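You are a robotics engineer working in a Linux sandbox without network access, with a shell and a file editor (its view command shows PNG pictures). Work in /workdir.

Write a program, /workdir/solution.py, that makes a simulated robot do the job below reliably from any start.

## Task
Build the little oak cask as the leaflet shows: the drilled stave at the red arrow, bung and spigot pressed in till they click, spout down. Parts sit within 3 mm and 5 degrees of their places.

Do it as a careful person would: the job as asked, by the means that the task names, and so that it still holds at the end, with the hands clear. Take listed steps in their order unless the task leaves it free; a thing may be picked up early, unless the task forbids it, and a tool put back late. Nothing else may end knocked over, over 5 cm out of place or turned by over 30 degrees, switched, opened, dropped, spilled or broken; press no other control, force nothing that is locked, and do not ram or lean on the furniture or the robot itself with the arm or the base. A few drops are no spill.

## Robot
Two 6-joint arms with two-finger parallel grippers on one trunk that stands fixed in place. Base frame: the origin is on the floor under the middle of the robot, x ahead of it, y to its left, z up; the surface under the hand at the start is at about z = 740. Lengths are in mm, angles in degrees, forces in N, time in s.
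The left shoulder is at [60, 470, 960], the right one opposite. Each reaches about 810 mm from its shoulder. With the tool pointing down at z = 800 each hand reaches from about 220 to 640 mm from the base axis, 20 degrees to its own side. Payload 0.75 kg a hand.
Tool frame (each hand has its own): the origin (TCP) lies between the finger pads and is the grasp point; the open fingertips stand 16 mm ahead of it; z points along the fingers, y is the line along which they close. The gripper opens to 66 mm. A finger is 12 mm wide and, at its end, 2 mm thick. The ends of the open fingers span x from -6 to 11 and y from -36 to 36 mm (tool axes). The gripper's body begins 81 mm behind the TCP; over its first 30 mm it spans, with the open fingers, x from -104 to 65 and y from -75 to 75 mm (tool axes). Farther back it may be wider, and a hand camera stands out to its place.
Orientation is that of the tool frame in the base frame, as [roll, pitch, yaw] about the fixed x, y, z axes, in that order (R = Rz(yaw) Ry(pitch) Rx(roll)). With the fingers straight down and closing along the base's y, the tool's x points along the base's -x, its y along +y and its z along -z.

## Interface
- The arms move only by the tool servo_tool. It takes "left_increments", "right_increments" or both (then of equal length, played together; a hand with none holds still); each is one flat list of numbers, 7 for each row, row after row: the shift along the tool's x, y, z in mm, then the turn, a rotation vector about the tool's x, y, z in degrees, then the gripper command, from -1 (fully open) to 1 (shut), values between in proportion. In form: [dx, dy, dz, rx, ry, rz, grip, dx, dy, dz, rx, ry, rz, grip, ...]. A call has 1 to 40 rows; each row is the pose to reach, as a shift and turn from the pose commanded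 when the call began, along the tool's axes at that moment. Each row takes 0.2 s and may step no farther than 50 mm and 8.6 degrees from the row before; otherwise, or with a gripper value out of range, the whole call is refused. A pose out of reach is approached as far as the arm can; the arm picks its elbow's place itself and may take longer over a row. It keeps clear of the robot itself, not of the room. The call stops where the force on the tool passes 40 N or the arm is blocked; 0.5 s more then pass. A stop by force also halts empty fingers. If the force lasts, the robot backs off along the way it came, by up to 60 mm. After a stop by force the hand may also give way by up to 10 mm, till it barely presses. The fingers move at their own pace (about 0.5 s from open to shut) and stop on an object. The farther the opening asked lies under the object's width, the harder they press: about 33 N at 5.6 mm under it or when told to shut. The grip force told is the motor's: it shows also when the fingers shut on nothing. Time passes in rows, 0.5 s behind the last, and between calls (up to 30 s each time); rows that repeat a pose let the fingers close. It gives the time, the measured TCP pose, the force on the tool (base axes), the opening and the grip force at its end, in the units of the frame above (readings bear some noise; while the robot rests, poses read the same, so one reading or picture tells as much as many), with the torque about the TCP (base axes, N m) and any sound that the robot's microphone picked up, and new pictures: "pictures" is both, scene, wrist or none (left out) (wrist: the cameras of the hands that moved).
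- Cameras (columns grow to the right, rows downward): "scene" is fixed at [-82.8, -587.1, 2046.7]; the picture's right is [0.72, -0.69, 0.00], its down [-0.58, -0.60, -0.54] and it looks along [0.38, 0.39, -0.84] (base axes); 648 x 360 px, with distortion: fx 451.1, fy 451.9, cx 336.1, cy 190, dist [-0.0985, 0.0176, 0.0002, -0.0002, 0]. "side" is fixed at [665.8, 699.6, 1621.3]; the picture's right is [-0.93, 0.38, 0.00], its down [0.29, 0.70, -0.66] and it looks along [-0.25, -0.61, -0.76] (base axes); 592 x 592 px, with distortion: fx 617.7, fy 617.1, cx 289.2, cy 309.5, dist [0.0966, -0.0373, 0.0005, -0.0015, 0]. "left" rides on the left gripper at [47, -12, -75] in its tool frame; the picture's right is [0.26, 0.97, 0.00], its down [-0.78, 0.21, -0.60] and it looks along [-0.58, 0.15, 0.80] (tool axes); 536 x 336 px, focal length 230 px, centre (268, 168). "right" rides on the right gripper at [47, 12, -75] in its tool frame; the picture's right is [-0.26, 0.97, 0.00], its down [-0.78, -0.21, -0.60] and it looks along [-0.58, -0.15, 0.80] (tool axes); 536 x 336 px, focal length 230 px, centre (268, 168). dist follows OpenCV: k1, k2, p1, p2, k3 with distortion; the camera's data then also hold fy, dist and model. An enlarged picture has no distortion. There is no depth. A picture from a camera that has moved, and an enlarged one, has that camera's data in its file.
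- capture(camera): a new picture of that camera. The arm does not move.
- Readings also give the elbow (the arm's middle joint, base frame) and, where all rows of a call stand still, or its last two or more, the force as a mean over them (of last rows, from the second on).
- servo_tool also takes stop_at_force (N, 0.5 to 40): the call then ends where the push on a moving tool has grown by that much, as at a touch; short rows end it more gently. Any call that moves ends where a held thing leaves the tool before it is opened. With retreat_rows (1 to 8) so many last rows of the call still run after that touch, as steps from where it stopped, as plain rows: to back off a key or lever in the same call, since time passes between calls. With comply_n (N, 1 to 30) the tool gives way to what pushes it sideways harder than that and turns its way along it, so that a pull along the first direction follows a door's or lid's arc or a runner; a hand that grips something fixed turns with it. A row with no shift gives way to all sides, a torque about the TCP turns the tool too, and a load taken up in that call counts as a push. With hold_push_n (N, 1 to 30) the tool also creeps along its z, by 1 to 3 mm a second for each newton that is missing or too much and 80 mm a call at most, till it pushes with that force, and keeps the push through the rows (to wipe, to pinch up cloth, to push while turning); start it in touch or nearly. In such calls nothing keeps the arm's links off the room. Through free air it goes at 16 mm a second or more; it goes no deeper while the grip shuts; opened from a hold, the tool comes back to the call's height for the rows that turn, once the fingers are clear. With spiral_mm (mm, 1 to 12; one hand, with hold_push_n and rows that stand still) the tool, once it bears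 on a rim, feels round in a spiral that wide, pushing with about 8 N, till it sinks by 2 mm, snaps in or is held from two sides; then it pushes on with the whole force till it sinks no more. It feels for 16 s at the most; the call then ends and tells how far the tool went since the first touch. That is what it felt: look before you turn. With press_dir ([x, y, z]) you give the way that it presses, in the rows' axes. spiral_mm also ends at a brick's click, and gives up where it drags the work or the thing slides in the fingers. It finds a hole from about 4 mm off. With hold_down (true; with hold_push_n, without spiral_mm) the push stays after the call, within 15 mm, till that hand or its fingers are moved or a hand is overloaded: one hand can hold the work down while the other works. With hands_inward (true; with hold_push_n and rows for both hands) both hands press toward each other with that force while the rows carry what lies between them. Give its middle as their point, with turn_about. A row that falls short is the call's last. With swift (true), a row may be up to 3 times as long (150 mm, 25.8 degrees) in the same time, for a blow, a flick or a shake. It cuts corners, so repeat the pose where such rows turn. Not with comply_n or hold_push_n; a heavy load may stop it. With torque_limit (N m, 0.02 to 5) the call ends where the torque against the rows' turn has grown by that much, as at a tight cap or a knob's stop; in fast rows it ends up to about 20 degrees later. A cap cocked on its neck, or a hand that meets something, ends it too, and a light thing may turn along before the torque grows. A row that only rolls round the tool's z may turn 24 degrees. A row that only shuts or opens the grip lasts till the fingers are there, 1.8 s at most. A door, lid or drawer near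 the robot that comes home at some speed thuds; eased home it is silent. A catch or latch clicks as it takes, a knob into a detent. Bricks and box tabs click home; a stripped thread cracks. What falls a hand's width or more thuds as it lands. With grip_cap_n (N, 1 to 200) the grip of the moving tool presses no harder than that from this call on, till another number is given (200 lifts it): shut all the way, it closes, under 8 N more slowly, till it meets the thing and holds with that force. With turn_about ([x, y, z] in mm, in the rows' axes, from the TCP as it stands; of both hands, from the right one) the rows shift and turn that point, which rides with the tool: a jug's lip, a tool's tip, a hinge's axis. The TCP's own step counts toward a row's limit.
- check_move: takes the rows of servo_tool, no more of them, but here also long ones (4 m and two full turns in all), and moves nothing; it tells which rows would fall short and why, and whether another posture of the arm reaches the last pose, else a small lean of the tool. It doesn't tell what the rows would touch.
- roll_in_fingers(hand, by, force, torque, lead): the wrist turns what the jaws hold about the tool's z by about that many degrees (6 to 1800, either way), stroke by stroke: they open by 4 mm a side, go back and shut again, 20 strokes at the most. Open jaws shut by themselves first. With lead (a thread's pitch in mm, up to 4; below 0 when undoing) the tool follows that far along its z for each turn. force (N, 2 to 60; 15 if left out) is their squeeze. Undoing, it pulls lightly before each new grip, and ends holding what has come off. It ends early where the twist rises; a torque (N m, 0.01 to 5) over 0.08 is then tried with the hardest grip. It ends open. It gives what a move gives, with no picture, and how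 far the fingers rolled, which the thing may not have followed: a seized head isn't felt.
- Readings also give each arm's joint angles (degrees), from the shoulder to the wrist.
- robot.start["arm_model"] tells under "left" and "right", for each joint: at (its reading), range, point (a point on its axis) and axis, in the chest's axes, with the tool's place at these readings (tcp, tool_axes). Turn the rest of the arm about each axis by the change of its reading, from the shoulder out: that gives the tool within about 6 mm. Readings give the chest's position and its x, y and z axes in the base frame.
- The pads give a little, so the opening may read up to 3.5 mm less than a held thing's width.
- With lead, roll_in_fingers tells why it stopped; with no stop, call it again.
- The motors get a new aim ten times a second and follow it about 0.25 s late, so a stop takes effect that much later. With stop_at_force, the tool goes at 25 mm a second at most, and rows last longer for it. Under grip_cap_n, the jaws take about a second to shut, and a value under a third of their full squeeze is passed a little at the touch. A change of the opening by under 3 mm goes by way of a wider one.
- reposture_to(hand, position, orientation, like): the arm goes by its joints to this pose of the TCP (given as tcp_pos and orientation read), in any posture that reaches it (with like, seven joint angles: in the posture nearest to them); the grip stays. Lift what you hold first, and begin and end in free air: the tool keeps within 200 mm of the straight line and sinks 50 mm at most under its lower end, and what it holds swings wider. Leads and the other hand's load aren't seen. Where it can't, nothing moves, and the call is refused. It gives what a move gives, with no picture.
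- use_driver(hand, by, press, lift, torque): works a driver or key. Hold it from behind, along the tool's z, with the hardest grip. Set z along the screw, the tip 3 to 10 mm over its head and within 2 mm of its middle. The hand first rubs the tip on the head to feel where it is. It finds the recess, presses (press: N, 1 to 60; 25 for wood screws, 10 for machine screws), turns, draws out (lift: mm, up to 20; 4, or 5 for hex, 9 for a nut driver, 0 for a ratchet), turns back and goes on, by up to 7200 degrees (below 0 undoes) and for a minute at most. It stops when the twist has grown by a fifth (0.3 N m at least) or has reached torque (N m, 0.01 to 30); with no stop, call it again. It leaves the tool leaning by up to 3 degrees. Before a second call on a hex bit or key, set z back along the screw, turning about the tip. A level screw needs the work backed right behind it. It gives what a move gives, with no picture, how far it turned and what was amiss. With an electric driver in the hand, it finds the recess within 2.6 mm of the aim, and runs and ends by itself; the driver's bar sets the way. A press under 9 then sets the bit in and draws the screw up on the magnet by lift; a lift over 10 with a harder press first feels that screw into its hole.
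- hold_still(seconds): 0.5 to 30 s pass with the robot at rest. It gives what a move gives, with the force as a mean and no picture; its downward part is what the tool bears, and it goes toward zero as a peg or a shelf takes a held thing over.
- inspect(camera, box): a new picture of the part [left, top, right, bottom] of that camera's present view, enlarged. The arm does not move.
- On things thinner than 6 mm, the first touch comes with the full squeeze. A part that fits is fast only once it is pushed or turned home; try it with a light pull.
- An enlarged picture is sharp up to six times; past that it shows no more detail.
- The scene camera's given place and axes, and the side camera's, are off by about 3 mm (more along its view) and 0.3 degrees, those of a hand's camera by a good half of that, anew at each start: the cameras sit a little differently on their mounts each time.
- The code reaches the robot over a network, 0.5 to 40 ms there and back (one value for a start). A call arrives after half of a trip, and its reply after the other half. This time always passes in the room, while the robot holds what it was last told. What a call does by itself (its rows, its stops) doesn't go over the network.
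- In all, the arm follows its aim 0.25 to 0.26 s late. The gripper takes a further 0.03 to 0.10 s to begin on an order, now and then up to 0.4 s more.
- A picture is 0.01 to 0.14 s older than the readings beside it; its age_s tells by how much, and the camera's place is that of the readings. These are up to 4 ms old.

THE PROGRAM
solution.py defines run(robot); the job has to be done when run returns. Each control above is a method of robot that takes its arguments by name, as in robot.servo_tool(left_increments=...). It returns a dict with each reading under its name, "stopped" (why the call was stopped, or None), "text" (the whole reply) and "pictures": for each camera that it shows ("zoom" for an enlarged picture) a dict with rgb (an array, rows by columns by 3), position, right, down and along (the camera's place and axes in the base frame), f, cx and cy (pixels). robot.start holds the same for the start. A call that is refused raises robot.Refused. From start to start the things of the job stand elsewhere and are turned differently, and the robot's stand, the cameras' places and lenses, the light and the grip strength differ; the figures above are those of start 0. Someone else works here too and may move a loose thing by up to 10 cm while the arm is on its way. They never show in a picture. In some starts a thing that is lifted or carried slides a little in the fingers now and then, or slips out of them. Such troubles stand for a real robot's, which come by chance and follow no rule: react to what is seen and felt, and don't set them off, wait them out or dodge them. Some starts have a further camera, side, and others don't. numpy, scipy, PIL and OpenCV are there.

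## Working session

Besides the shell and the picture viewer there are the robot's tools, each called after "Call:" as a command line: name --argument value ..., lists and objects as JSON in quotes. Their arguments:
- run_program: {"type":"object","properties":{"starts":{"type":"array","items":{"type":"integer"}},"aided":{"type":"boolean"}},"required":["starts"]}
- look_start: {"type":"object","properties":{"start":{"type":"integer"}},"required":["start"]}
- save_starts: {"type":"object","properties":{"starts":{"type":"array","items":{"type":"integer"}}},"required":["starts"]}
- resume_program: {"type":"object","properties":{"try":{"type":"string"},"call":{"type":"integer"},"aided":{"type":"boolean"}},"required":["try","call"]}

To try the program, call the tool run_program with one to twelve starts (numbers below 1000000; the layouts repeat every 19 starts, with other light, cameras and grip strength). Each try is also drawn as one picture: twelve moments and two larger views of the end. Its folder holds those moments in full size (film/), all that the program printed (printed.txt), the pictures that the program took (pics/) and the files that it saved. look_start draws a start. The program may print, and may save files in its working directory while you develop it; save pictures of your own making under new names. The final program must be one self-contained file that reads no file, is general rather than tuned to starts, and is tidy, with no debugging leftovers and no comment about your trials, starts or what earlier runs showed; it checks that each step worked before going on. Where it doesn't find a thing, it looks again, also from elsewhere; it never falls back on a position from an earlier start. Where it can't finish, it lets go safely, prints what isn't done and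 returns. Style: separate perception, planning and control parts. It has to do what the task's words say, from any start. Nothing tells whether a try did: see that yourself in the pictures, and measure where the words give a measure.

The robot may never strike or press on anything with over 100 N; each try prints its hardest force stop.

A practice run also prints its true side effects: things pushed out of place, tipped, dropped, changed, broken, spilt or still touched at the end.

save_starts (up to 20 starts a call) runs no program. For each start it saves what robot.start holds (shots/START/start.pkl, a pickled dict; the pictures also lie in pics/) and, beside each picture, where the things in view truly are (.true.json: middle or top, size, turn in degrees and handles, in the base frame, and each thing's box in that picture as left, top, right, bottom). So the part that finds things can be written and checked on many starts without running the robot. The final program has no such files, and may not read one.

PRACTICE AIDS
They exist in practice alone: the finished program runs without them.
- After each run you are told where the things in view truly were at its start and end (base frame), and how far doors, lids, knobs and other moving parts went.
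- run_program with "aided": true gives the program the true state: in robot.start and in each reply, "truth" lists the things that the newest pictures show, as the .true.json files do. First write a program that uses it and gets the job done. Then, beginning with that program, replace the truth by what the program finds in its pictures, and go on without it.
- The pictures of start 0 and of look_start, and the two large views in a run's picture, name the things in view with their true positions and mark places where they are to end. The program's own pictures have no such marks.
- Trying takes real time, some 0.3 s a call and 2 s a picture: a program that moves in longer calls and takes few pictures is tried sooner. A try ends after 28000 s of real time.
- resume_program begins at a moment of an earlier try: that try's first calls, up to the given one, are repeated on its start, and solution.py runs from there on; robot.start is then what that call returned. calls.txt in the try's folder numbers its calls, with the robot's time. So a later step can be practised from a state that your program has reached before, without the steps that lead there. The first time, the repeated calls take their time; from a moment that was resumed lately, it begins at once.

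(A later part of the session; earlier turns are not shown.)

```bash
cd /workdir && wc -l src/*.py dev/*.py && cat src/a_geom.py src/b_arm.py
```

```text
   268 src/a_geom.py
    75 src/b_arm.py
   127 src/c_kit.py
   205 src/d_vision.py
   197 src/e_world.py
   257 src/f_find.py
   159 src/g1_plan.py
   307 src/g2_grips.py
   100 src/h_control.py
    59 dev/base.py
    24 dev/draw.py
    15 dev/fake.py
    22 dev/gt.py
    43 dev/kin.py
    35 dev/kin0.py
    65 dev/kitparams.py
    14 dev/lib.py
   121 dev/meas.py
    12 dev/mont.py
    19 dev/ortho.py
     9 dev/rec.py
    41 dev/shapefit.py
  2174 total
import copy
import itertools
from dataclasses import dataclass, field, replace
from functools import cached_property

import cv2
import numpy as np
from scipy.linalg import block_diag
from scipy.sparse.csgraph import dijkstra
from scipy.spatial import ConvexHull, cKDTree
from scipy.spatial.transform import Rotation

# ======================================================================================
# Geometry. Lengths are in mm and angles in degrees; a pose is a 4 x 4 matrix.
# ======================================================================================

X, Y, Z = np.eye(3)


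def norm(v):
    return np.linalg.norm(v, axis=-1)


def dot(a, b):
    return np.einsum("...i,...i->...", a, b)


def unit(v):
    v = np.asarray(v, float)
    return v / np.maximum(norm(v), 1e-12)[..., None]


def rot(vector):
    """The rotation matrix of a rotation vector, or one for each of several."""
    vector = np.array(vector, float)
    return Rotation.from_rotvec(vector.reshape(-1, 3), degrees=True).as_matrix().reshape(vector.shape + (3,))


def rotvec(matrix):
    rotations = Rotation.from_matrix(matrix[..., :3, :3].reshape(-1, 3, 3))
    return rotations.as_rotvec(degrees=True).reshape(matrix.shape[:-2] + (3,))


def pose(position=(0, 0, 0), rotation=np.eye(3)):
    """One pose, or a stack of them."""
    stack = np.broadcast_shapes(np.shape(position)[:-1], np.shape(rotation)[:-2])
    result = np.zeros(stack + (4, 4))
    result[..., :3, :3], result[..., :3, 3], result[..., 3, 3] = rotation, position, 1
    return result


def turn(vector):
    return pose(rotation=rot(vector))


def frame(position, z, y):
    """The pose whose z axis lies along z and whose y axis lies as near as it can to y."""
    z = unit(z)
    x = unit(np.cross(y, z))
    return pose(position, np.stack(np.broadcast_arrays(x, np.cross(z, x), z), -1))


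def inv(p):
    back = np.swapaxes(p[..., :3, :3], -1, -2)
    return pose(-(back @ p[..., :3, 3:])[..., 0], back)


def apply(p, points):
    """The points as carried by a pose, or by each of a stack of poses."""
    points = np.asarray(points, float)
    origin = p[..., :3, 3] if points.ndim == 1 else p[..., None, :3, 3]
    return points @ np.swapaxes(p[..., :3, :3], -1, -2) + origin


def nudged(p, twist):
    """The pose shifted by twist[:3] and turned about its origin by twist[3:], in base axes."""
    return pose(p[..., :3, 3] + twist[..., :3], rot(twist[..., 3:]) @ p[..., :3, :3])


def twist_between(a, b):
    return np.concatenate([b[..., :3, 3] - a[..., :3, 3], rotvec(b @ inv(a))], -1)


def gap(a, b):
    """How far two poses lie apart: (mm, degrees)."""
    twist = twist_between(a, b)
    return norm(twist[..., :3]), norm(twist[..., 3:])


def angle(a, b):
    return np.degrees(np.arccos(np.clip(dot(unit(a), unit(b)), -1, 1)))


def heading(degrees):
    radians = np.radians(degrees)
    return np.stack([np.cos(radians), np.sin(radians), 0 * radians], -1)


def azimuth(v):
    return np.degrees(np.arctan2(v[1], v[0]))


def box(x0, x1, y0, y1, z0, z1):
    return np.array(list(itertools.product((x0, x1), (y0, y1), (z0, z1))), float)


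def circle(radius, z, sides=24, start=0.0):
    return np.array([radius * heading(start + 360 * k / sides) + z * Z for k in range(sides)])


def lathe(profile, sides=24, start=0.0):
    """The corners of a round body, from (radius, z) pairs."""
    return np.vstack([circle(radius, z, sides, start) for radius, z in profile])


def rectangle(half_x, half_y, z):
    return np.array([[half_x, half_y, z], [-half_x, half_y, z],
                     [-half_x, -half_y, z], [half_x, -half_y, z]], float)


class Solid:
    """A convex body: its corners, its faces as planes, and its edges with their faces."""

    def __init__(self, corners):
        self.corners = np.asarray(corners, float)
        hull = ConvexHull(self.corners)
        planes = hull.equations
        _, first = np.unique(np.round(planes * [200, 200, 200, 5]) + 0.0, axis=0, return_index=True)
        self.planes = planes[first]
        self.centre = (self.corners.min(0) + self.corners.max(0)) / 2
        self.radius = norm(self.corners - self.centre).max()
        self.edges = []
        for i, (simplex, neighbours) in enumerate(zip(hull.simplices, hull.neighbors)):
            for k, j in enumerate(neighbours):
                if i < j and planes[i, :3] @ planes[j, :3] < 0.9995:
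                    self.edges.append((*np.delete(simplex, k), planes[i, :3], planes[j, :3]))

    @cached_property
    def skin(self):
        """Points spread over the surface, the corners among them."""
        spacing, points = np.clip(self.radius / 8, 2.5, 18), [self.corners]
        for a, b, c in self.corners[ConvexHull(self.corners).simplices]:
            steps = int(2 * max(norm(a - b), norm(b - c), norm(c - a)) / spacing) + 1
            i, j = np.tril_indices(steps + 1)
            points.append(a + np.outer(i, b - a) / steps + np.outer(j, c - b) / steps)
        points = np.vstack(points)
        return points[np.unique(np.round(points / spacing), axis=0, return_index=True)[1]]

    def distance(self, points):
        """A lower bound of the points' distances, negative inside."""
        flat = points.reshape(-1, 3)
        return (self.planes[:, :3] @ flat.T + self.planes[:, 3:]).max(0).reshape(points.shape[:-1])

    def hides(self, eyes, points, slack):
        """Which points lie behind this body as seen from their eyes; slack grows the body."""
        hidden = passes_near(eyes, points, self.centre, self.radius + abs(slack))
        if hidden.any():
            outside = self.planes[:, :3] @ eyes[hidden].T + self.planes[:, 3:] - slack
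            rate = self.planes[:, :3] @ (points - eyes)[hidden].T
            crossing = -outside / np.where(np.abs(rate) < 1e-9, 1e-9, rate)
            enter = np.where(rate <= -1e-9, crossing, 0).max(0)
            leave = np.where(rate > -1e-9, crossing, 1).min(0)
            hidden[hidden] = np.maximum(enter, 0) < np.minimum(leave, 1)
        return hidden


def passes_near(starts, ends, centre, radius):
    rays, to_centre = ends - starts, centre - starts
    along = np.clip(dot(rays, to_centre) / dot(rays, rays), 0, 1)
    miss = rays * along[..., None] - to_centre
    return dot(miss, miss) < radius ** 2


class Shape:
    """A thing's form: convex solids, and points along the edges that a camera can show.

    marks are (corners of a closed line, normal) pairs: rims of holes and painted outlines.
    blocks are solids that hide and obstruct things but whose edges are not sought in pictures.
    patches are (points, normal, shade): where the surface is light (above 0) or dark (below 0).
    bulk, if given, are simpler solids that stand for the shape where it must not bump.
    """

    def __init__(self, solids=(), marks=(), blocks=(), spacing=3.0, bulk=(), patches=()):
        self.solids = [Solid(corners) for corners in (*solids, *blocks)]
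        corners = np.vstack([solid.corners for solid in self.solids])
        self.bulk = [Solid(corners) for corners in bulk] or self.solids
        self.corners, self.spacing = corners, spacing
        self.patches = np.array([np.r_[point, n, shade] for points, normal, shade in patches
                                 for point, n in zip(*np.broadcast_arrays(points, normal))]).reshape(-1, 7)
        self.centre = (corners.min(0) + corners.max(0)) / 2
        self.radius = norm(corners - self.centre).max()
        lines = [(solid.corners[a], solid.corners[b], n1, n2)
                 for solid in self.solids[:len(solids)] for a, b, n1, n2 in solid.edges]
        rows = self._sample(lines, spacing)
        points, n1, n2 = rows[:, :3], rows[:, 6:9], rows[:, 9:]
        rows = rows[self._ends_face(points, n1, n2) | self._ends_face(points, n2, n1)]
        lines = [(a, b, n, n) for loop, normal in marks
                 for a, b, n in zip(loop, np.roll(loop, -1, 0), np.broadcast_to(normal, loop.shape))]
        rows = np.vstack([rows, self._sample(lines, spacing)])
        self.points, self.tangents, self.normal1, self.normal2 = np.split(rows, 4, 1)
        bend = dot(self.normal1, self.normal2)
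        self.rounded = (bend > 0.85) & (bend < 0.99999)

    @staticmethod
    def _sample(lines, spacing):
        rows = []
        for a, b, n1, n2 in lines:
            length = norm(b - a)
            if length > 1.2:
                count = max(1, round(length / spacing))
                rows += [np.r_[a + (b - a) * (k + 0.5) / count, (b - a) / length, n1, n2]
                         for k in range(count)]
        return np.array(rows).reshape(-1, 12)

    def _ends_face(self, points, normal, other):
        """Whether an exposed face ends at these points, rather than running on flush."""
        outward = 0.3 * unit(other - normal * dot(normal, other)[:, None])
        exposed = self.distance(points - outward + 0.02 * normal) > 0
        meets_wall = self.distance(points + outward + 0.02 * normal) < 0
        drops_off = self.distance(points + outward - 0.02 * normal) > 0
        return exposed & (meets_wall | drops_off)

    def facing(self, eye):
        """The edge points that face the eye; of rounded surfaces, those on the outline."""
        to_eye = eye - self.points
        front1, front2 = dot(self.normal1, to_eye) > 0, dot(self.normal2, to_eye) > 0
        return np.flatnonzero(np.where(self.rounded, front1 != front2, front1 | front2))

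    def distance(self, points):
        return np.min([solid.distance(points) for solid in self.solids], 0)

    def nudged(self, at, twist):
        """The pose after a twist about the shape's middle."""
        return nudged(at @ pose(self.centre), twist) @ pose(-self.centre)

    def twist(self, a, b):
        return twist_between(a @ pose(self.centre), b @ pose(self.centre))


class Body:
    """A shape at a pose."""

    def __init__(self, name, shape, at):
        self.name, self.shape, self.pose = name, shape, at

    @property
    def centre(self):
        return apply(self.pose, self.shape.centre)

    def hides(self, eyes, points, slack=0.0):
        hidden = passes_near(eyes, points, self.centre, self.shape.radius + abs(slack))
        if hidden.any():
            back = inv(self.pose)
            eyes = apply(back, np.broadcast_to(eyes, points.shape)[hidden])
            points = apply(back, points[hidden])
            hidden[hidden] = np.any([solid.hides(eyes, points, slack)
                                     for solid in self.shape.solids], 0)
        return hidden

    def distance(self, points):
        return self.shape.distance(apply(inv(self.pose), points))


def hidden_by(bodies, eyes, points, slack=-0.15):
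    hidden = np.zeros(points.shape[:-1], bool)
    for body in bodies:
        hidden |= body.hides(eyes, points, slack)
    return hidden


# ======================================================================================
# Kinematics. Six joints: waist, shoulder, elbow, forearm roll, wrist pitch, tool roll.
# ======================================================================================

HANDS = ("left", "right")
OTHER = {"left": "right", "right": "left"}
SHOULDER = {"left": np.array([60.0, 470, 960]), "right": np.array([60.0, -470, 960])}
UPPER_ARM, FOREARM, HAND_LENGTH = np.array([59.55, 0, 300]), 300.0, 199.8
JOINT_LOW = np.array([-170, -98, 28, -168, 9, -168])
JOINT_HIGH = np.array([170, 66, 172, 168, 105, 168])
CAMERA_MOUNT = {"left": pose([47, -12, -75], rot([-31.15, -23.98, 72.46])),
                "right": pose([47, 12, -75], rot([-25.68, -33.38, 100.81]))}

# The ways in which an arm differs from its readings, and how large each usually is.
OFFSET, PLAY, SHIFT, LEAN, LENGTH, SAG = (slice(0, 6), slice(6, 12), slice(12, 15),
                                          slice(15, 17), slice(17, 20), slice(20, 23))
ARM_ERROR_SIZE = np.array([1.2, 1.2, 1.2, 3, 3, 3] + [0.2, 0.1, 0.1, 0.25, 0.2, 0.3] + [4] * 3
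                          + [0.3] * 2 + [1.5] * 3 + [0.6] * 3)


def spin(axis, degrees):
    """Rotation matrices about a coordinate axis, one for each angle."""
    radians = np.radians(degrees)
    i, j = (axis + 1) % 3, (axis + 2) % 3
    matrices = np.zeros(np.shape(radians) + (3, 3))
    matrices[..., axis, axis] = 1
    matrices[..., i, i] = matrices[..., j, j] = np.cos(radians)
    matrices[..., j, i] = np.sin(radians)
    matrices[..., i, j] = -np.sin(radians)
    return matrices


def forward(hand, joints, errors=np.zeros(len(ARM_ERROR_SIZE))):
    """The tool's pose and the elbow's place, for any number of postures or sets of errors."""
    q = joints + errors[..., OFFSET] + errors[..., PLAY]
    upper = np.sin(np.radians(q[..., 1] + 11))
    fore = np.sin(np.radians(q[..., 1] + q[..., 2]))
    tool = (fore * np.cos(np.radians(q[..., 4])) + np.cos(np.radians(q[..., 1] + q[..., 2]))
            * np.sin(np.radians(q[..., 4])) * np.cos(np.radians(q[..., 3])))
    sag = errors[..., SAG] * np.stack([0.6 * upper + 0.4 * fore, fore, tool], -1)
    lean, stretch = errors[..., LEAN], 1 + errors[..., LENGTH] / 300
    axes = (spin(0, lean[..., 0]) @ spin(1, lean[..., 1]) @ spin(2, q[..., 0])
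            @ spin(1, q[..., 1] + sag[..., 0]))
    elbow = SHOULDER[hand] + errors[..., SHIFT] + axes @ UPPER_ARM * stretch[..., :1]
    axes = axes @ spin(1, q[..., 2] + sag[..., 1] - 90)
    wrist = elbow + axes[..., 0] * FOREARM * stretch[..., 1:2]
    axes = axes @ spin(0, q[..., 3]) @ spin(1, q[..., 4] + sag[..., 2] * np.cos(np.radians(q[..., 3])))
    axes = axes @ spin(0, q[..., 5]) @ spin(1, 90)
    return pose(wrist + axes[..., 2] * HAND_LENGTH * stretch[..., 2:], axes), elbow


def backward(hand, tool):
    """The postures whose readings are these poses; the arm is straight where it falls short."""
    reach = tool[..., :3, 3] - HAND_LENGTH * tool[..., :3, 2] - SHOULDER[hand]
    span, upper = norm(reach), norm(UPPER_ARM)
    crook = np.degrees(np.arctan2(UPPER_ARM[0], UPPER_ARM[2]))

    def corner(a, b, opposite):
        return np.degrees(np.arccos(np.clip((a * a + b * b - opposite ** 2) / (2 * a * b), -1, 1)))

    waist = np.degrees(np.arctan2(reach[..., 1], reach[..., 0]))
    shoulder = np.degrees(np.arccos(reach[..., 2] / span)) - corner(upper, span, FOREARM) - crook
    elbow = 180 - corner(upper, FOREARM, span) + crook
    rest = spin(1, 90 - shoulder - elbow) @ spin(2, -waist) @ tool[..., :3, :3] @ spin(1, -90)
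    wrist = np.degrees([np.arctan2(rest[..., 1, 0], -rest[..., 2, 0]),
                        np.arccos(np.clip(rest[..., 0, 0], -1, 1)),
                        np.arctan2(rest[..., 0, 1], rest[..., 0, 2])])
    return np.stack([waist, shoulder, elbow, *wrist], -1)


def room_to_move(joints):
    """How many degrees the tightest joint has left; negative for a posture that can't be."""
    return np.minimum(joints - JOINT_LOW, JOINT_HIGH - joints).min(-1)
```

```bash
cd /workdir && cat src/c_kit.py
```

```text
# ======================================================================================
# The shapes of the kit and of the robot.
# ======================================================================================

# The kit's own frame has its origin in the middle of the base's top face.
MAT_LEVEL, TABLE_LEVEL, TABLE_EDGE = -39.3, -49.3, -239.7
SLOT_RADIUS, TAP_SLOT = 52.6, 180
STAVE_HEIGHT, TENON_LENGTH, STAVE_INSIDE = 150, 14, -7.1
STAVE_STEPS = ((62.8, 0, 17), (60.2, 17, 73), (57.6, 73, 123.3), (55, 123.3, 150))
TAP_HOLE = np.array([7.6, 0, 54.6])
RACK_SLOTS = np.array([[x, 244.5 + 54 * k, -21.8] for x in (-69.9, 35.2) for k in range(-2, 3)])
STICK_HOLDER, SPIGOT_REST = np.array([-160, 243, -36.0]), np.array([-134.8, 0, -9.8])


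def kit_shape():
    slot = rectangle(3.75, 9.25, 0) + SLOT_RADIUS * X
    marks = [(apply(turn(36 * k * Z), slot), Z) for k in range(10)]
    marks += [(circle(9.4, 0, 16), Z), (np.array([[-62, 0, 0], [-72, 9.5, 0], [-72, -9.5, 0]]), Z),
              (rectangle(154.2, 409.7, MAT_LEVEL) - 45.5 * X, Z), (circle(8.8, -17.8, 16) + [-160, 187.1, 0], Z)]
    solids = [lathe([(71.9, 0), (71.9, -19.8)], 20, 9), box(-79.6, 79.6, -79.6, 79.6, MAT_LEVEL, -19.8),
              box(-180, -140, 165.2, 265, MAT_LEVEL, -17.8), box(-159.3, -135.5, -11.8, 11.8, MAT_LEVEL, -17.8)]
    solids += [box(x - 17.9, x + 17.9, 109.4, 378.9, MAT_LEVEL, -21.8) for x in set(RACK_SLOTS[:, 0])]
    marks += [(rectangle(4, 9.7, 0) + slot, Z) for slot in RACK_SLOTS]
    marks += [(np.array([[TABLE_EDGE, y, TABLE_LEVEL] for y in (-440, 440)]), np.array([Z, -Z]))]
    blocks = [box(-199.7, 108.7, -409.7, 409.7, TABLE_LEVEL, MAT_LEVEL),
              box(TABLE_EDGE, 600, -900, 900, TABLE_LEVEL - 40, TABLE_LEVEL)]
    return Shape(solids, marks, blocks, 4)


def leaflet_shape():
    """An A3 sheet that leans back on its stand; the origin is the middle of its lower edge."""
    sheet = apply(turn(30 * Y), box(0, 2, -210, 210, 0, 297))
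    stand = np.vstack([apply(turn(30 * Y), box(4, 5, -190, 190, 10, 200)), box(10, 190, -200, 200, 0, 1)])
    return Shape([sheet], blocks=[stand], spacing=10)


def tap_hole_marks():
    return [(apply(pose([x, 0, TAP_HOLE[2]], rot(90 * Y)), circle(radius, 0, 14)), np.sign(x) * X)
            for x, radius in ((STAVE_INSIDE, 5.5), (TAP_HOLE[0], 5.1), (TAP_HOLE[0], 9.5))]


def stave_shape(marks=()):
    """x points out of the cask and z up; the origin is in the shoulder, over the tenon."""
    solids = [box(-3.5, 3.5, -9, 9, -TENON_LENGTH, 0)]
    for radius, low, high in STAVE_STEPS:
        section = np.vstack([radius * heading(np.linspace(-17.4, 17.4, 7)) - SLOT_RADIUS * X,
                             [[STAVE_INSIDE, -14.2, 0], [STAVE_INSIDE, 14.2, 0]]])
        solids.append(np.vstack([section + low * Z, section + high * Z]))
    middle = np.array([[0, y, z] for y in (-7, 7) for z in (10, 35, 80, 110, 140)])
    return Shape(solids, marks, bulk=[np.vstack(solids[1:]), solids[0]],
                 patches=[(middle + STAVE_INSIDE * X, -X, -0.5), (middle + 5 * X, X, 0.3)])


def stick_shape():
    """The origin is in the foot; the top end has no grooves."""
    return Shape([lathe([(8.6, 0), (8.6, 120)], 20)], spacing=2.5,
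                 patches=[(circle(8.6, z, 6), circle(1, 0, 6), -0.4) for z in range(25, 120, 20)])


def hoop_shape(radius, height, wall=2.1):
    """The origin is in the middle of the lower rim."""
    pieces = [np.array([r * heading(15.0 * (k + j)) + z * Z for r in (radius - wall + 0.5, radius - 0.1)
                        for j in (0, 1) for z in (0, height)]) for k in range(24)]
    outward = circle(1, 0, 60, 3)
    rims = [(circle(radius, height, 60), Z), (circle(radius - wall, height, 60), Z),
            (circle(radius, 0, 60), outward), (circle(radius - wall, 0, 60), -outward)]
    return Shape(marks=rims, blocks=pieces, spacing=7, bulk=[lathe([(radius, 0), (radius, height)])])


def lid_shape():
    """The origin is in the underside of the rim."""
    return Shape([lathe([(43, -8), (43, 0)], 32), lathe([(55.2, 0), (55.2, 7.3)], 40),
                  lathe([(20, 7.3), (20, 23)])], [(circle(8.9, 23, 16), Z)], patches=[(circle(42, 7.3, 12), Z, 0.4)])


def bung_shape():
    """The origin is in the underside of the head."""
    return Shape([lathe([(6.9, -15), (8.5, -12.2), (8.5, 0)], 20),
                  lathe([(13.9, 0), (13.9, 11.7), (12.2, 14.1)])], spacing=2,
                 patches=[(circle(6, 14.1, 4), Z, -0.3), (circle(13.9, 6, 8), circle(1, 0, 8), -0.3),
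                          (circle(8.5, -9, 8), circle(1, 0, 8), 0.3)])


def spigot_shape():
    """The plug points along x from the origin; the spout points down."""
    plug = apply(turn(90 * Y), lathe([(4.8, 0), (4.8, 9.6), (3.8, 13)], 16))
    return Shape([box(-39.1, 0, -7.5, 7.5, -7.4, 7.7), plug, box(-32.2, -7, -2.7, 2.7, 13.8, 21.7),
                  lathe([(4.8, -7.4), (3.9, -23.8)], 16) - 31 * X], spacing=2)


def finger_solids(side, opening=0.0):
    """The blade of a finger and its root, in the tool's frame."""
    def section(z, x0, x1, y0, y1):
        return [(x, side * (opening / 2 + y), z) for x in (x0, x1) for y in (y0, y1)]

    blade = section(15.5, -1, 8.8, 0, 1.8) + section(-40, -11, 22.3, 0, 17)
    root = section(-40, -11, 22.3, 0, 17) + section(-52, -14, 31, 0, 23) + section(-81, -14, 31, 0, 36)
    return np.array(blade), np.array(root)


def open_fingers_shape():
    """The edges by which a hand's camera finds its own place on the hand."""
    blades, roots = zip(*[finger_solids(side, FULL_OPENING) for side in (1, -1)])
    windows = [(np.array([[4.5, 0, -5.1], [14.1, 0, -40], [-2.2, 0, -40]]) + side * FULL_OPENING / 2 * Y,
                -side * Y) for side in (1, -1)]
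    return Shape(blades, windows, roots, 1.5)


FULL_OPENING = 66.0
PAD = np.array([2.5, 0, 6])
KIT, LEAFLET, OPEN_FINGERS = kit_shape(), leaflet_shape(), open_fingers_shape()
STAVE, TAP_STAVE, STICK = stave_shape(), stave_shape(tap_hole_marks()), stick_shape()
TAP_HOLE_ONLY = Shape(marks=tap_hole_marks(), blocks=[box(-6, 6, -9, 9, 45, 64)])
HOOPS = {"iron hoop": hoop_shape(62.8, 20), "steel hoop": hoop_shape(60.3, 16), "brass hoop": hoop_shape(57.8, 16)}
LID, BUNG, SPIGOT = lid_shape(), bung_shape(), spigot_shape()
# What is left of a part without the end that goes into a hole.
CORES = {STAVE: Shape(blocks=[STAVE.bulk[0].corners]), STICK: Shape(blocks=[lathe([(8.6, 21), (8.6, 120)])]),
         BUNG: Shape(blocks=[BUNG.solids[1].corners])}
FINGERS = {side: Shape(blocks=finger_solids(side)) for side in (1, -1)}
PALM = Shape(blocks=[box(-20, 30, -75, 75, -100, -75), box(-30, 30, -35, 35, -150, -100),
                     box(-104, -30, -25, 25, -125, -81), box(30, 65, -30, 30, -110, -65),
                     box(-30, 30, -32, 32, -225, -150)])
LIMB = Shape(blocks=[box(-32, 32, -32, 32, -20, 320)])
STAND = Body("stand", Shape(blocks=[box(-300, 170, -600, 600, 770, 835), box(0, 120, 410, 530, 835, 1000),
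                                    box(0, 120, -530, -410, 835, 1000)]), np.eye(4))
```

```bash
cd /workdir && cat src/d_vision.py
```

```text
# ======================================================================================
# Perception: laying the edges of known shapes onto the edges in pictures.
# ======================================================================================

EDGE_BY_CHANCE = 0.25


class View:
    """A picture without distortion, and the pose of its camera (x right, y down, z ahead)."""

    def __init__(self, picture, at=None, occluders=()):
        self.rgb, self.focal = picture["rgb"], picture["f"]
        self.middle = np.array([picture["cx"], picture["cy"]]) - 0.5
        self.size = np.array(self.rgb.shape[1::-1])
        self.pose, self.occluders = at, list(occluders)
        if "dist" in picture:
            lens, ideal = (np.array([[self.focal, 0, self.middle[0]], [0, fy, self.middle[1]], [0, 0, 1]])
                           for fy in (picture["fy"], self.focal))
            self.rgb = cv2.undistort(self.rgb, lens, np.asarray(picture["dist"]), None, ideal)
        smooth = cv2.GaussianBlur(np.log(self.rgb.astype(np.float32) + 25), (0, 0), 0.9)
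        gx, gy = cv2.Scharr(smooth, -1, 1, 0) / 32, cv2.Scharr(smooth, -1, 0, 1) / 32
        self.tensor = np.stack([dot(gx, gx), dot(gx, gy), dot(gy, gy)], -1)
        self._ridges = {}

    @property
    def eye(self):
        return self.pose[:3, 3]

    def project(self, points):
        local = apply(inv(self.pose), points)
        return local[..., :2] / np.maximum(local[..., 2:], 1) * self.focal + self.middle

    def rays(self, pixels):
        flat = (np.asarray(pixels, float) - self.middle) / self.focal
        return unit(np.concatenate([flat, np.ones_like(flat[..., :1])], -1)) @ self.pose[:3, :3].T

    def shows(self, points, bodies=()):
        pixels = self.project(points)
        seen = (((pixels > 3) & (pixels < self.size - 4)).all(-1)
                & ((points - self.eye) @ self.pose[:3, 2] > 20))
        seen[seen] = ~(hidden_by(bodies, self.eye, points[seen])
                       | hidden_by(self.occluders, self.eye, points[seen], 1.0))
        return seen

    @cached_property
    def middle_shade(self):
        """The green level that lies halfway between charred and bare oak."""
        return 0.45 * np.percentile(self.rgb[::4, ::4, 1], 92) + 1

    def lightness(self, pixels):
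        """From -1 for dark to 1 for light."""
        u, v = np.round(pixels).astype(int).T
        return np.clip(2.5 * np.log((self.rgb[v, u, 1] + 1.0) / self.middle_shade), -1, 1)

    @staticmethod
    def _edge_strength(tensor, nx, ny):
        """The squared contrast across a line with this normal, and how like an edge it is (0 to 1)."""
        across = np.maximum(tensor[..., 0] * nx * nx + tensor[..., 1] * 2 * nx * ny
                            + tensor[..., 2] * ny * ny, 0)
        along = tensor[..., 0] + tensor[..., 2] - across
        return across, (across / (across + 6 * along + 0.03 ** 2)) ** 2

    def ridge_maps(self, blur):
        """For eight directions, how much more edge lies near each pixel than in its surroundings."""
        maps = []
        for nx, ny, _ in heading(22.5 * np.arange(8)).tolist():
            across, strength = self._edge_strength(self.tensor, nx, ny)
            strength *= across > cv2.blur(across, (5, 5))
            ridge = cv2.GaussianBlur(strength, (0, 0), blur) - cv2.blur(strength, (int(8 * blur + 7) | 1,) * 2)
            maps.append(np.pad(ridge[1:-1, 1:-1], 1))
        return np.array(maps)

    def ridges(self, blur):
        if blur not in self._ridges:
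            self._ridges[blur] = self.ridge_maps(blur).astype(np.float16)
        return self._ridges[blur]

    def edges_near(self, pixels, normals, reach):
        """The offsets and strengths of the edges that cross each pixel's normal."""
        offsets = np.arange(-reach, reach + 0.01, 0.75)
        grid = (pixels[:, None] + normals[:, None] * offsets[:, None]).astype(np.float32)
        tensor = cv2.remap(self.tensor, grid[..., 0], grid[..., 1], cv2.INTER_CUBIC)
        across, strength = self._edge_strength(tensor, normals[:, :1], normals[:, 1:])
        contrast = np.sqrt(across)
        before, at, after = contrast[:, :-2], contrast[:, 1:-1], contrast[:, 2:]
        fine = 0.5 * (before - after) / np.minimum(before - 2 * at + after, -1e-9)
        strength = np.clip(strength[:, 1:-1], 0, 1) * ((at > before) & (at >= after))
        best = np.argsort(-strength, 1)[:, :int(reach / 2) + 1]
        return (np.take_along_axis(offsets[1:-1] + 0.75 * np.clip(fine, -0.5, 0.5), best, 1),
                np.take_along_axis(strength, best, 1))


class Outline:
    """The edge points of a body that a view should show, weighted by how sparse they are there."""

    def __init__(self, view, body, others):
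        shape, self.view = body.shape, view
        chosen = shape.facing(apply(inv(body.pose), view.eye))
        chosen = chosen[view.shows(apply(body.pose, shape.points[chosen]), [body, *others])]
        self.points, self.tangents, self.centre = shape.points[chosen], shape.tangents[chosen], shape.centre
        pixels, normals, _ = self.linearise(body.pose)
        self.directions = np.round(np.arctan2(normals[:, 1], normals[:, 0]) / np.pi * 8).astype(int) % 8
        self.weights = 1 / cKDTree(pixels).query_ball_point(pixels, 2.5, return_length=True)

    def linearise(self, at):
        """The points' pixels, their edges' normals, and how a twist moves them along those."""
        view, points = self.view, apply(at, self.points)
        pixels = view.project(points)
        along = unit(view.project(points + 0.1 * self.tangents @ at[:3, :3].T) - pixels)
        normals = along[:, ::-1] * [-1, 1]
        depth = np.maximum((points - view.eye) @ view.pose[:3, 2:3], 1)
        slopes = (np.c_[normals * view.focal, -dot(normals, pixels - view.middle)] / depth
                  @ view.pose[:3, :3].T)
        return pixels, normals, np.c_[slopes, np.radians(np.cross(points - apply(at, self.centre), slopes))]

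    def ridge_score(self, poses, blur, most=250):
        step = len(self.points) // most + 1
        local = apply((inv(self.view.pose) @ poses).astype(np.float32), self.points[::step])
        pixels = local[..., :2] * (self.view.focal / np.maximum(local[..., 2:], 1)) + (self.view.middle + 0.5)
        pixels = np.clip(pixels, 0, self.view.size - 1).astype(np.int32)
        found = self.view.ridges(blur)[self.directions[::step], pixels[..., 1], pixels[..., 0]]
        return found.astype(np.float32) @ self.weights[::step] * step


@dataclass
class Fit:
    """A pose found for a body. score grows with the edges met; share is the part that was met."""
    pose: np.ndarray
    spread: np.ndarray
    score: float = 0.0
    share: float = 0.0
    lead: float = 0.0


def outlines_of(views, body, others):
    return [o for o in (Outline(view, body, others) for view in views) if len(o.points)]


def refine(views, body, start, spread, others, reaches=(7, 3.5), tolerance=0.8):
    """Draw the body from the start onto the nearest edges; spread is the doubt in body.pose."""
    shape, at, stiffness = body.shape, start, np.linalg.inv(spread)
    for reach in reaches:
        outlines = outlines_of(views, Body(body.name, shape, at), others)
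        if not outlines:
            return Fit(start, spread)
        rows = []
        for outline in outlines:
            pixels, normals, slopes = outline.linearise(at)
            rows.append((slopes, *outline.view.edges_near(pixels, normals, reach), outline.weights))
        slopes, offsets, strengths, weights = map(np.concatenate, zip(*rows))
        so_far, twist = shape.twist(body.pose, at), np.zeros(6)
        for width in np.geomspace(max(reach / 2.5, tolerance), tolerance, 7):
            match = strengths * np.exp(-0.5 * ((offsets - (slopes @ twist)[:, None]) / width) ** 2)
            match *= (weights / (match.sum(1) + 0.15) / (2 * width ** 2))[:, None]
            information = (slopes.T * match.sum(1)) @ slopes + stiffness
            twist = np.linalg.solve(information, slopes.T @ dot(match, offsets) - stiffness @ so_far)
        at = shape.nudged(at, twist)
    met = (strengths * np.exp(-0.5 * ((offsets - (slopes @ twist)[:, None]) / (1.25 * tolerance)) ** 2)).max(1)
    surprise = (so_far + twist) @ stiffness @ (so_far + twist) / 2
    return Fit(at, np.linalg.inv(information), weights @ (met - EDGE_BY_CHANCE) - surprise / 2,
               weights @ met / weights.sum())


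def locate(views, body, spread, others=(), tries=4, samples=2000, tolerance=0.8):
    """The best pose of a body within its doubt; lead tells how far it beats any other pose."""
    shape, outlines = body.shape, outlines_of(views, body, others)
    if not outlines:
        return Fit(body.pose, spread)
    slopes = np.vstack([outline.linearise(body.pose)[2] for outline in outlines])
    slopes = np.linalg.qr(slopes, mode="r") / np.sqrt(len(slopes))
    root = np.linalg.cholesky(spread)
    _, pixel_doubts, axes = np.linalg.svd(slopes @ root)
    root = root @ axes[:len(pixel_doubts)].T
    starts = [body.pose]
    if pixel_doubts[0] > 0.8:
        random = np.random.default_rng(0)
        count = int(min(samples, 60 * np.prod(1 + pixel_doubts)))
        draws, step = np.zeros((1, len(pixel_doubts))), 1.3 * np.ones(len(pixel_doubts))
        for fineness in (1, 0.4, 0.15):
            draws = np.vstack([draws, draws[random.integers(len(draws), size=count)]
                               + step * random.normal(size=(count, len(step)))])
            blur = min((1, 2, 4), key=lambda b: abs(b - fineness * (0.5 + pixel_doubts[0] / 4)))
            poses = shape.nudged(body.pose, draws @ root.T)
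            scores = (sum(outline.ridge_score(poses, blur) for outline in outlines) * (1 + blur)
                      - dot(draws, draws) / 4)
            draws = draws[distinct(draws * pixel_doubts, scores, 1.5, 16)]
            step, count = np.minimum(0.6, 1.2 * blur / pixel_doubts), count // 2 + 50
        starts += list(shape.nudged(body.pose, draws[:tries] @ root.T))
    fits = sorted((refine(views, body, start, spread, others, tolerance=tolerance) for start in starts),
                  key=lambda fit: -fit.score)
    best = refine(views, body, fits[0].pose, spread, others, (3.5,), tolerance)
    rivals = [fit.score for fit in fits if norm(slopes @ shape.twist(best.pose, fit.pose)) > 2]
    best.lead = best.score - max([0, *rivals])
    return best


def distinct(places, scores, apart, most):
    """The indices of the best-scored places, leaving out any that lie near a better one."""
    chosen, left = [], np.argsort(-scores)
    while len(left) and len(chosen) < most:
        chosen.append(left[0])
        left = left[norm(places[left] - places[left[0]]) > apart]
    return chosen
```

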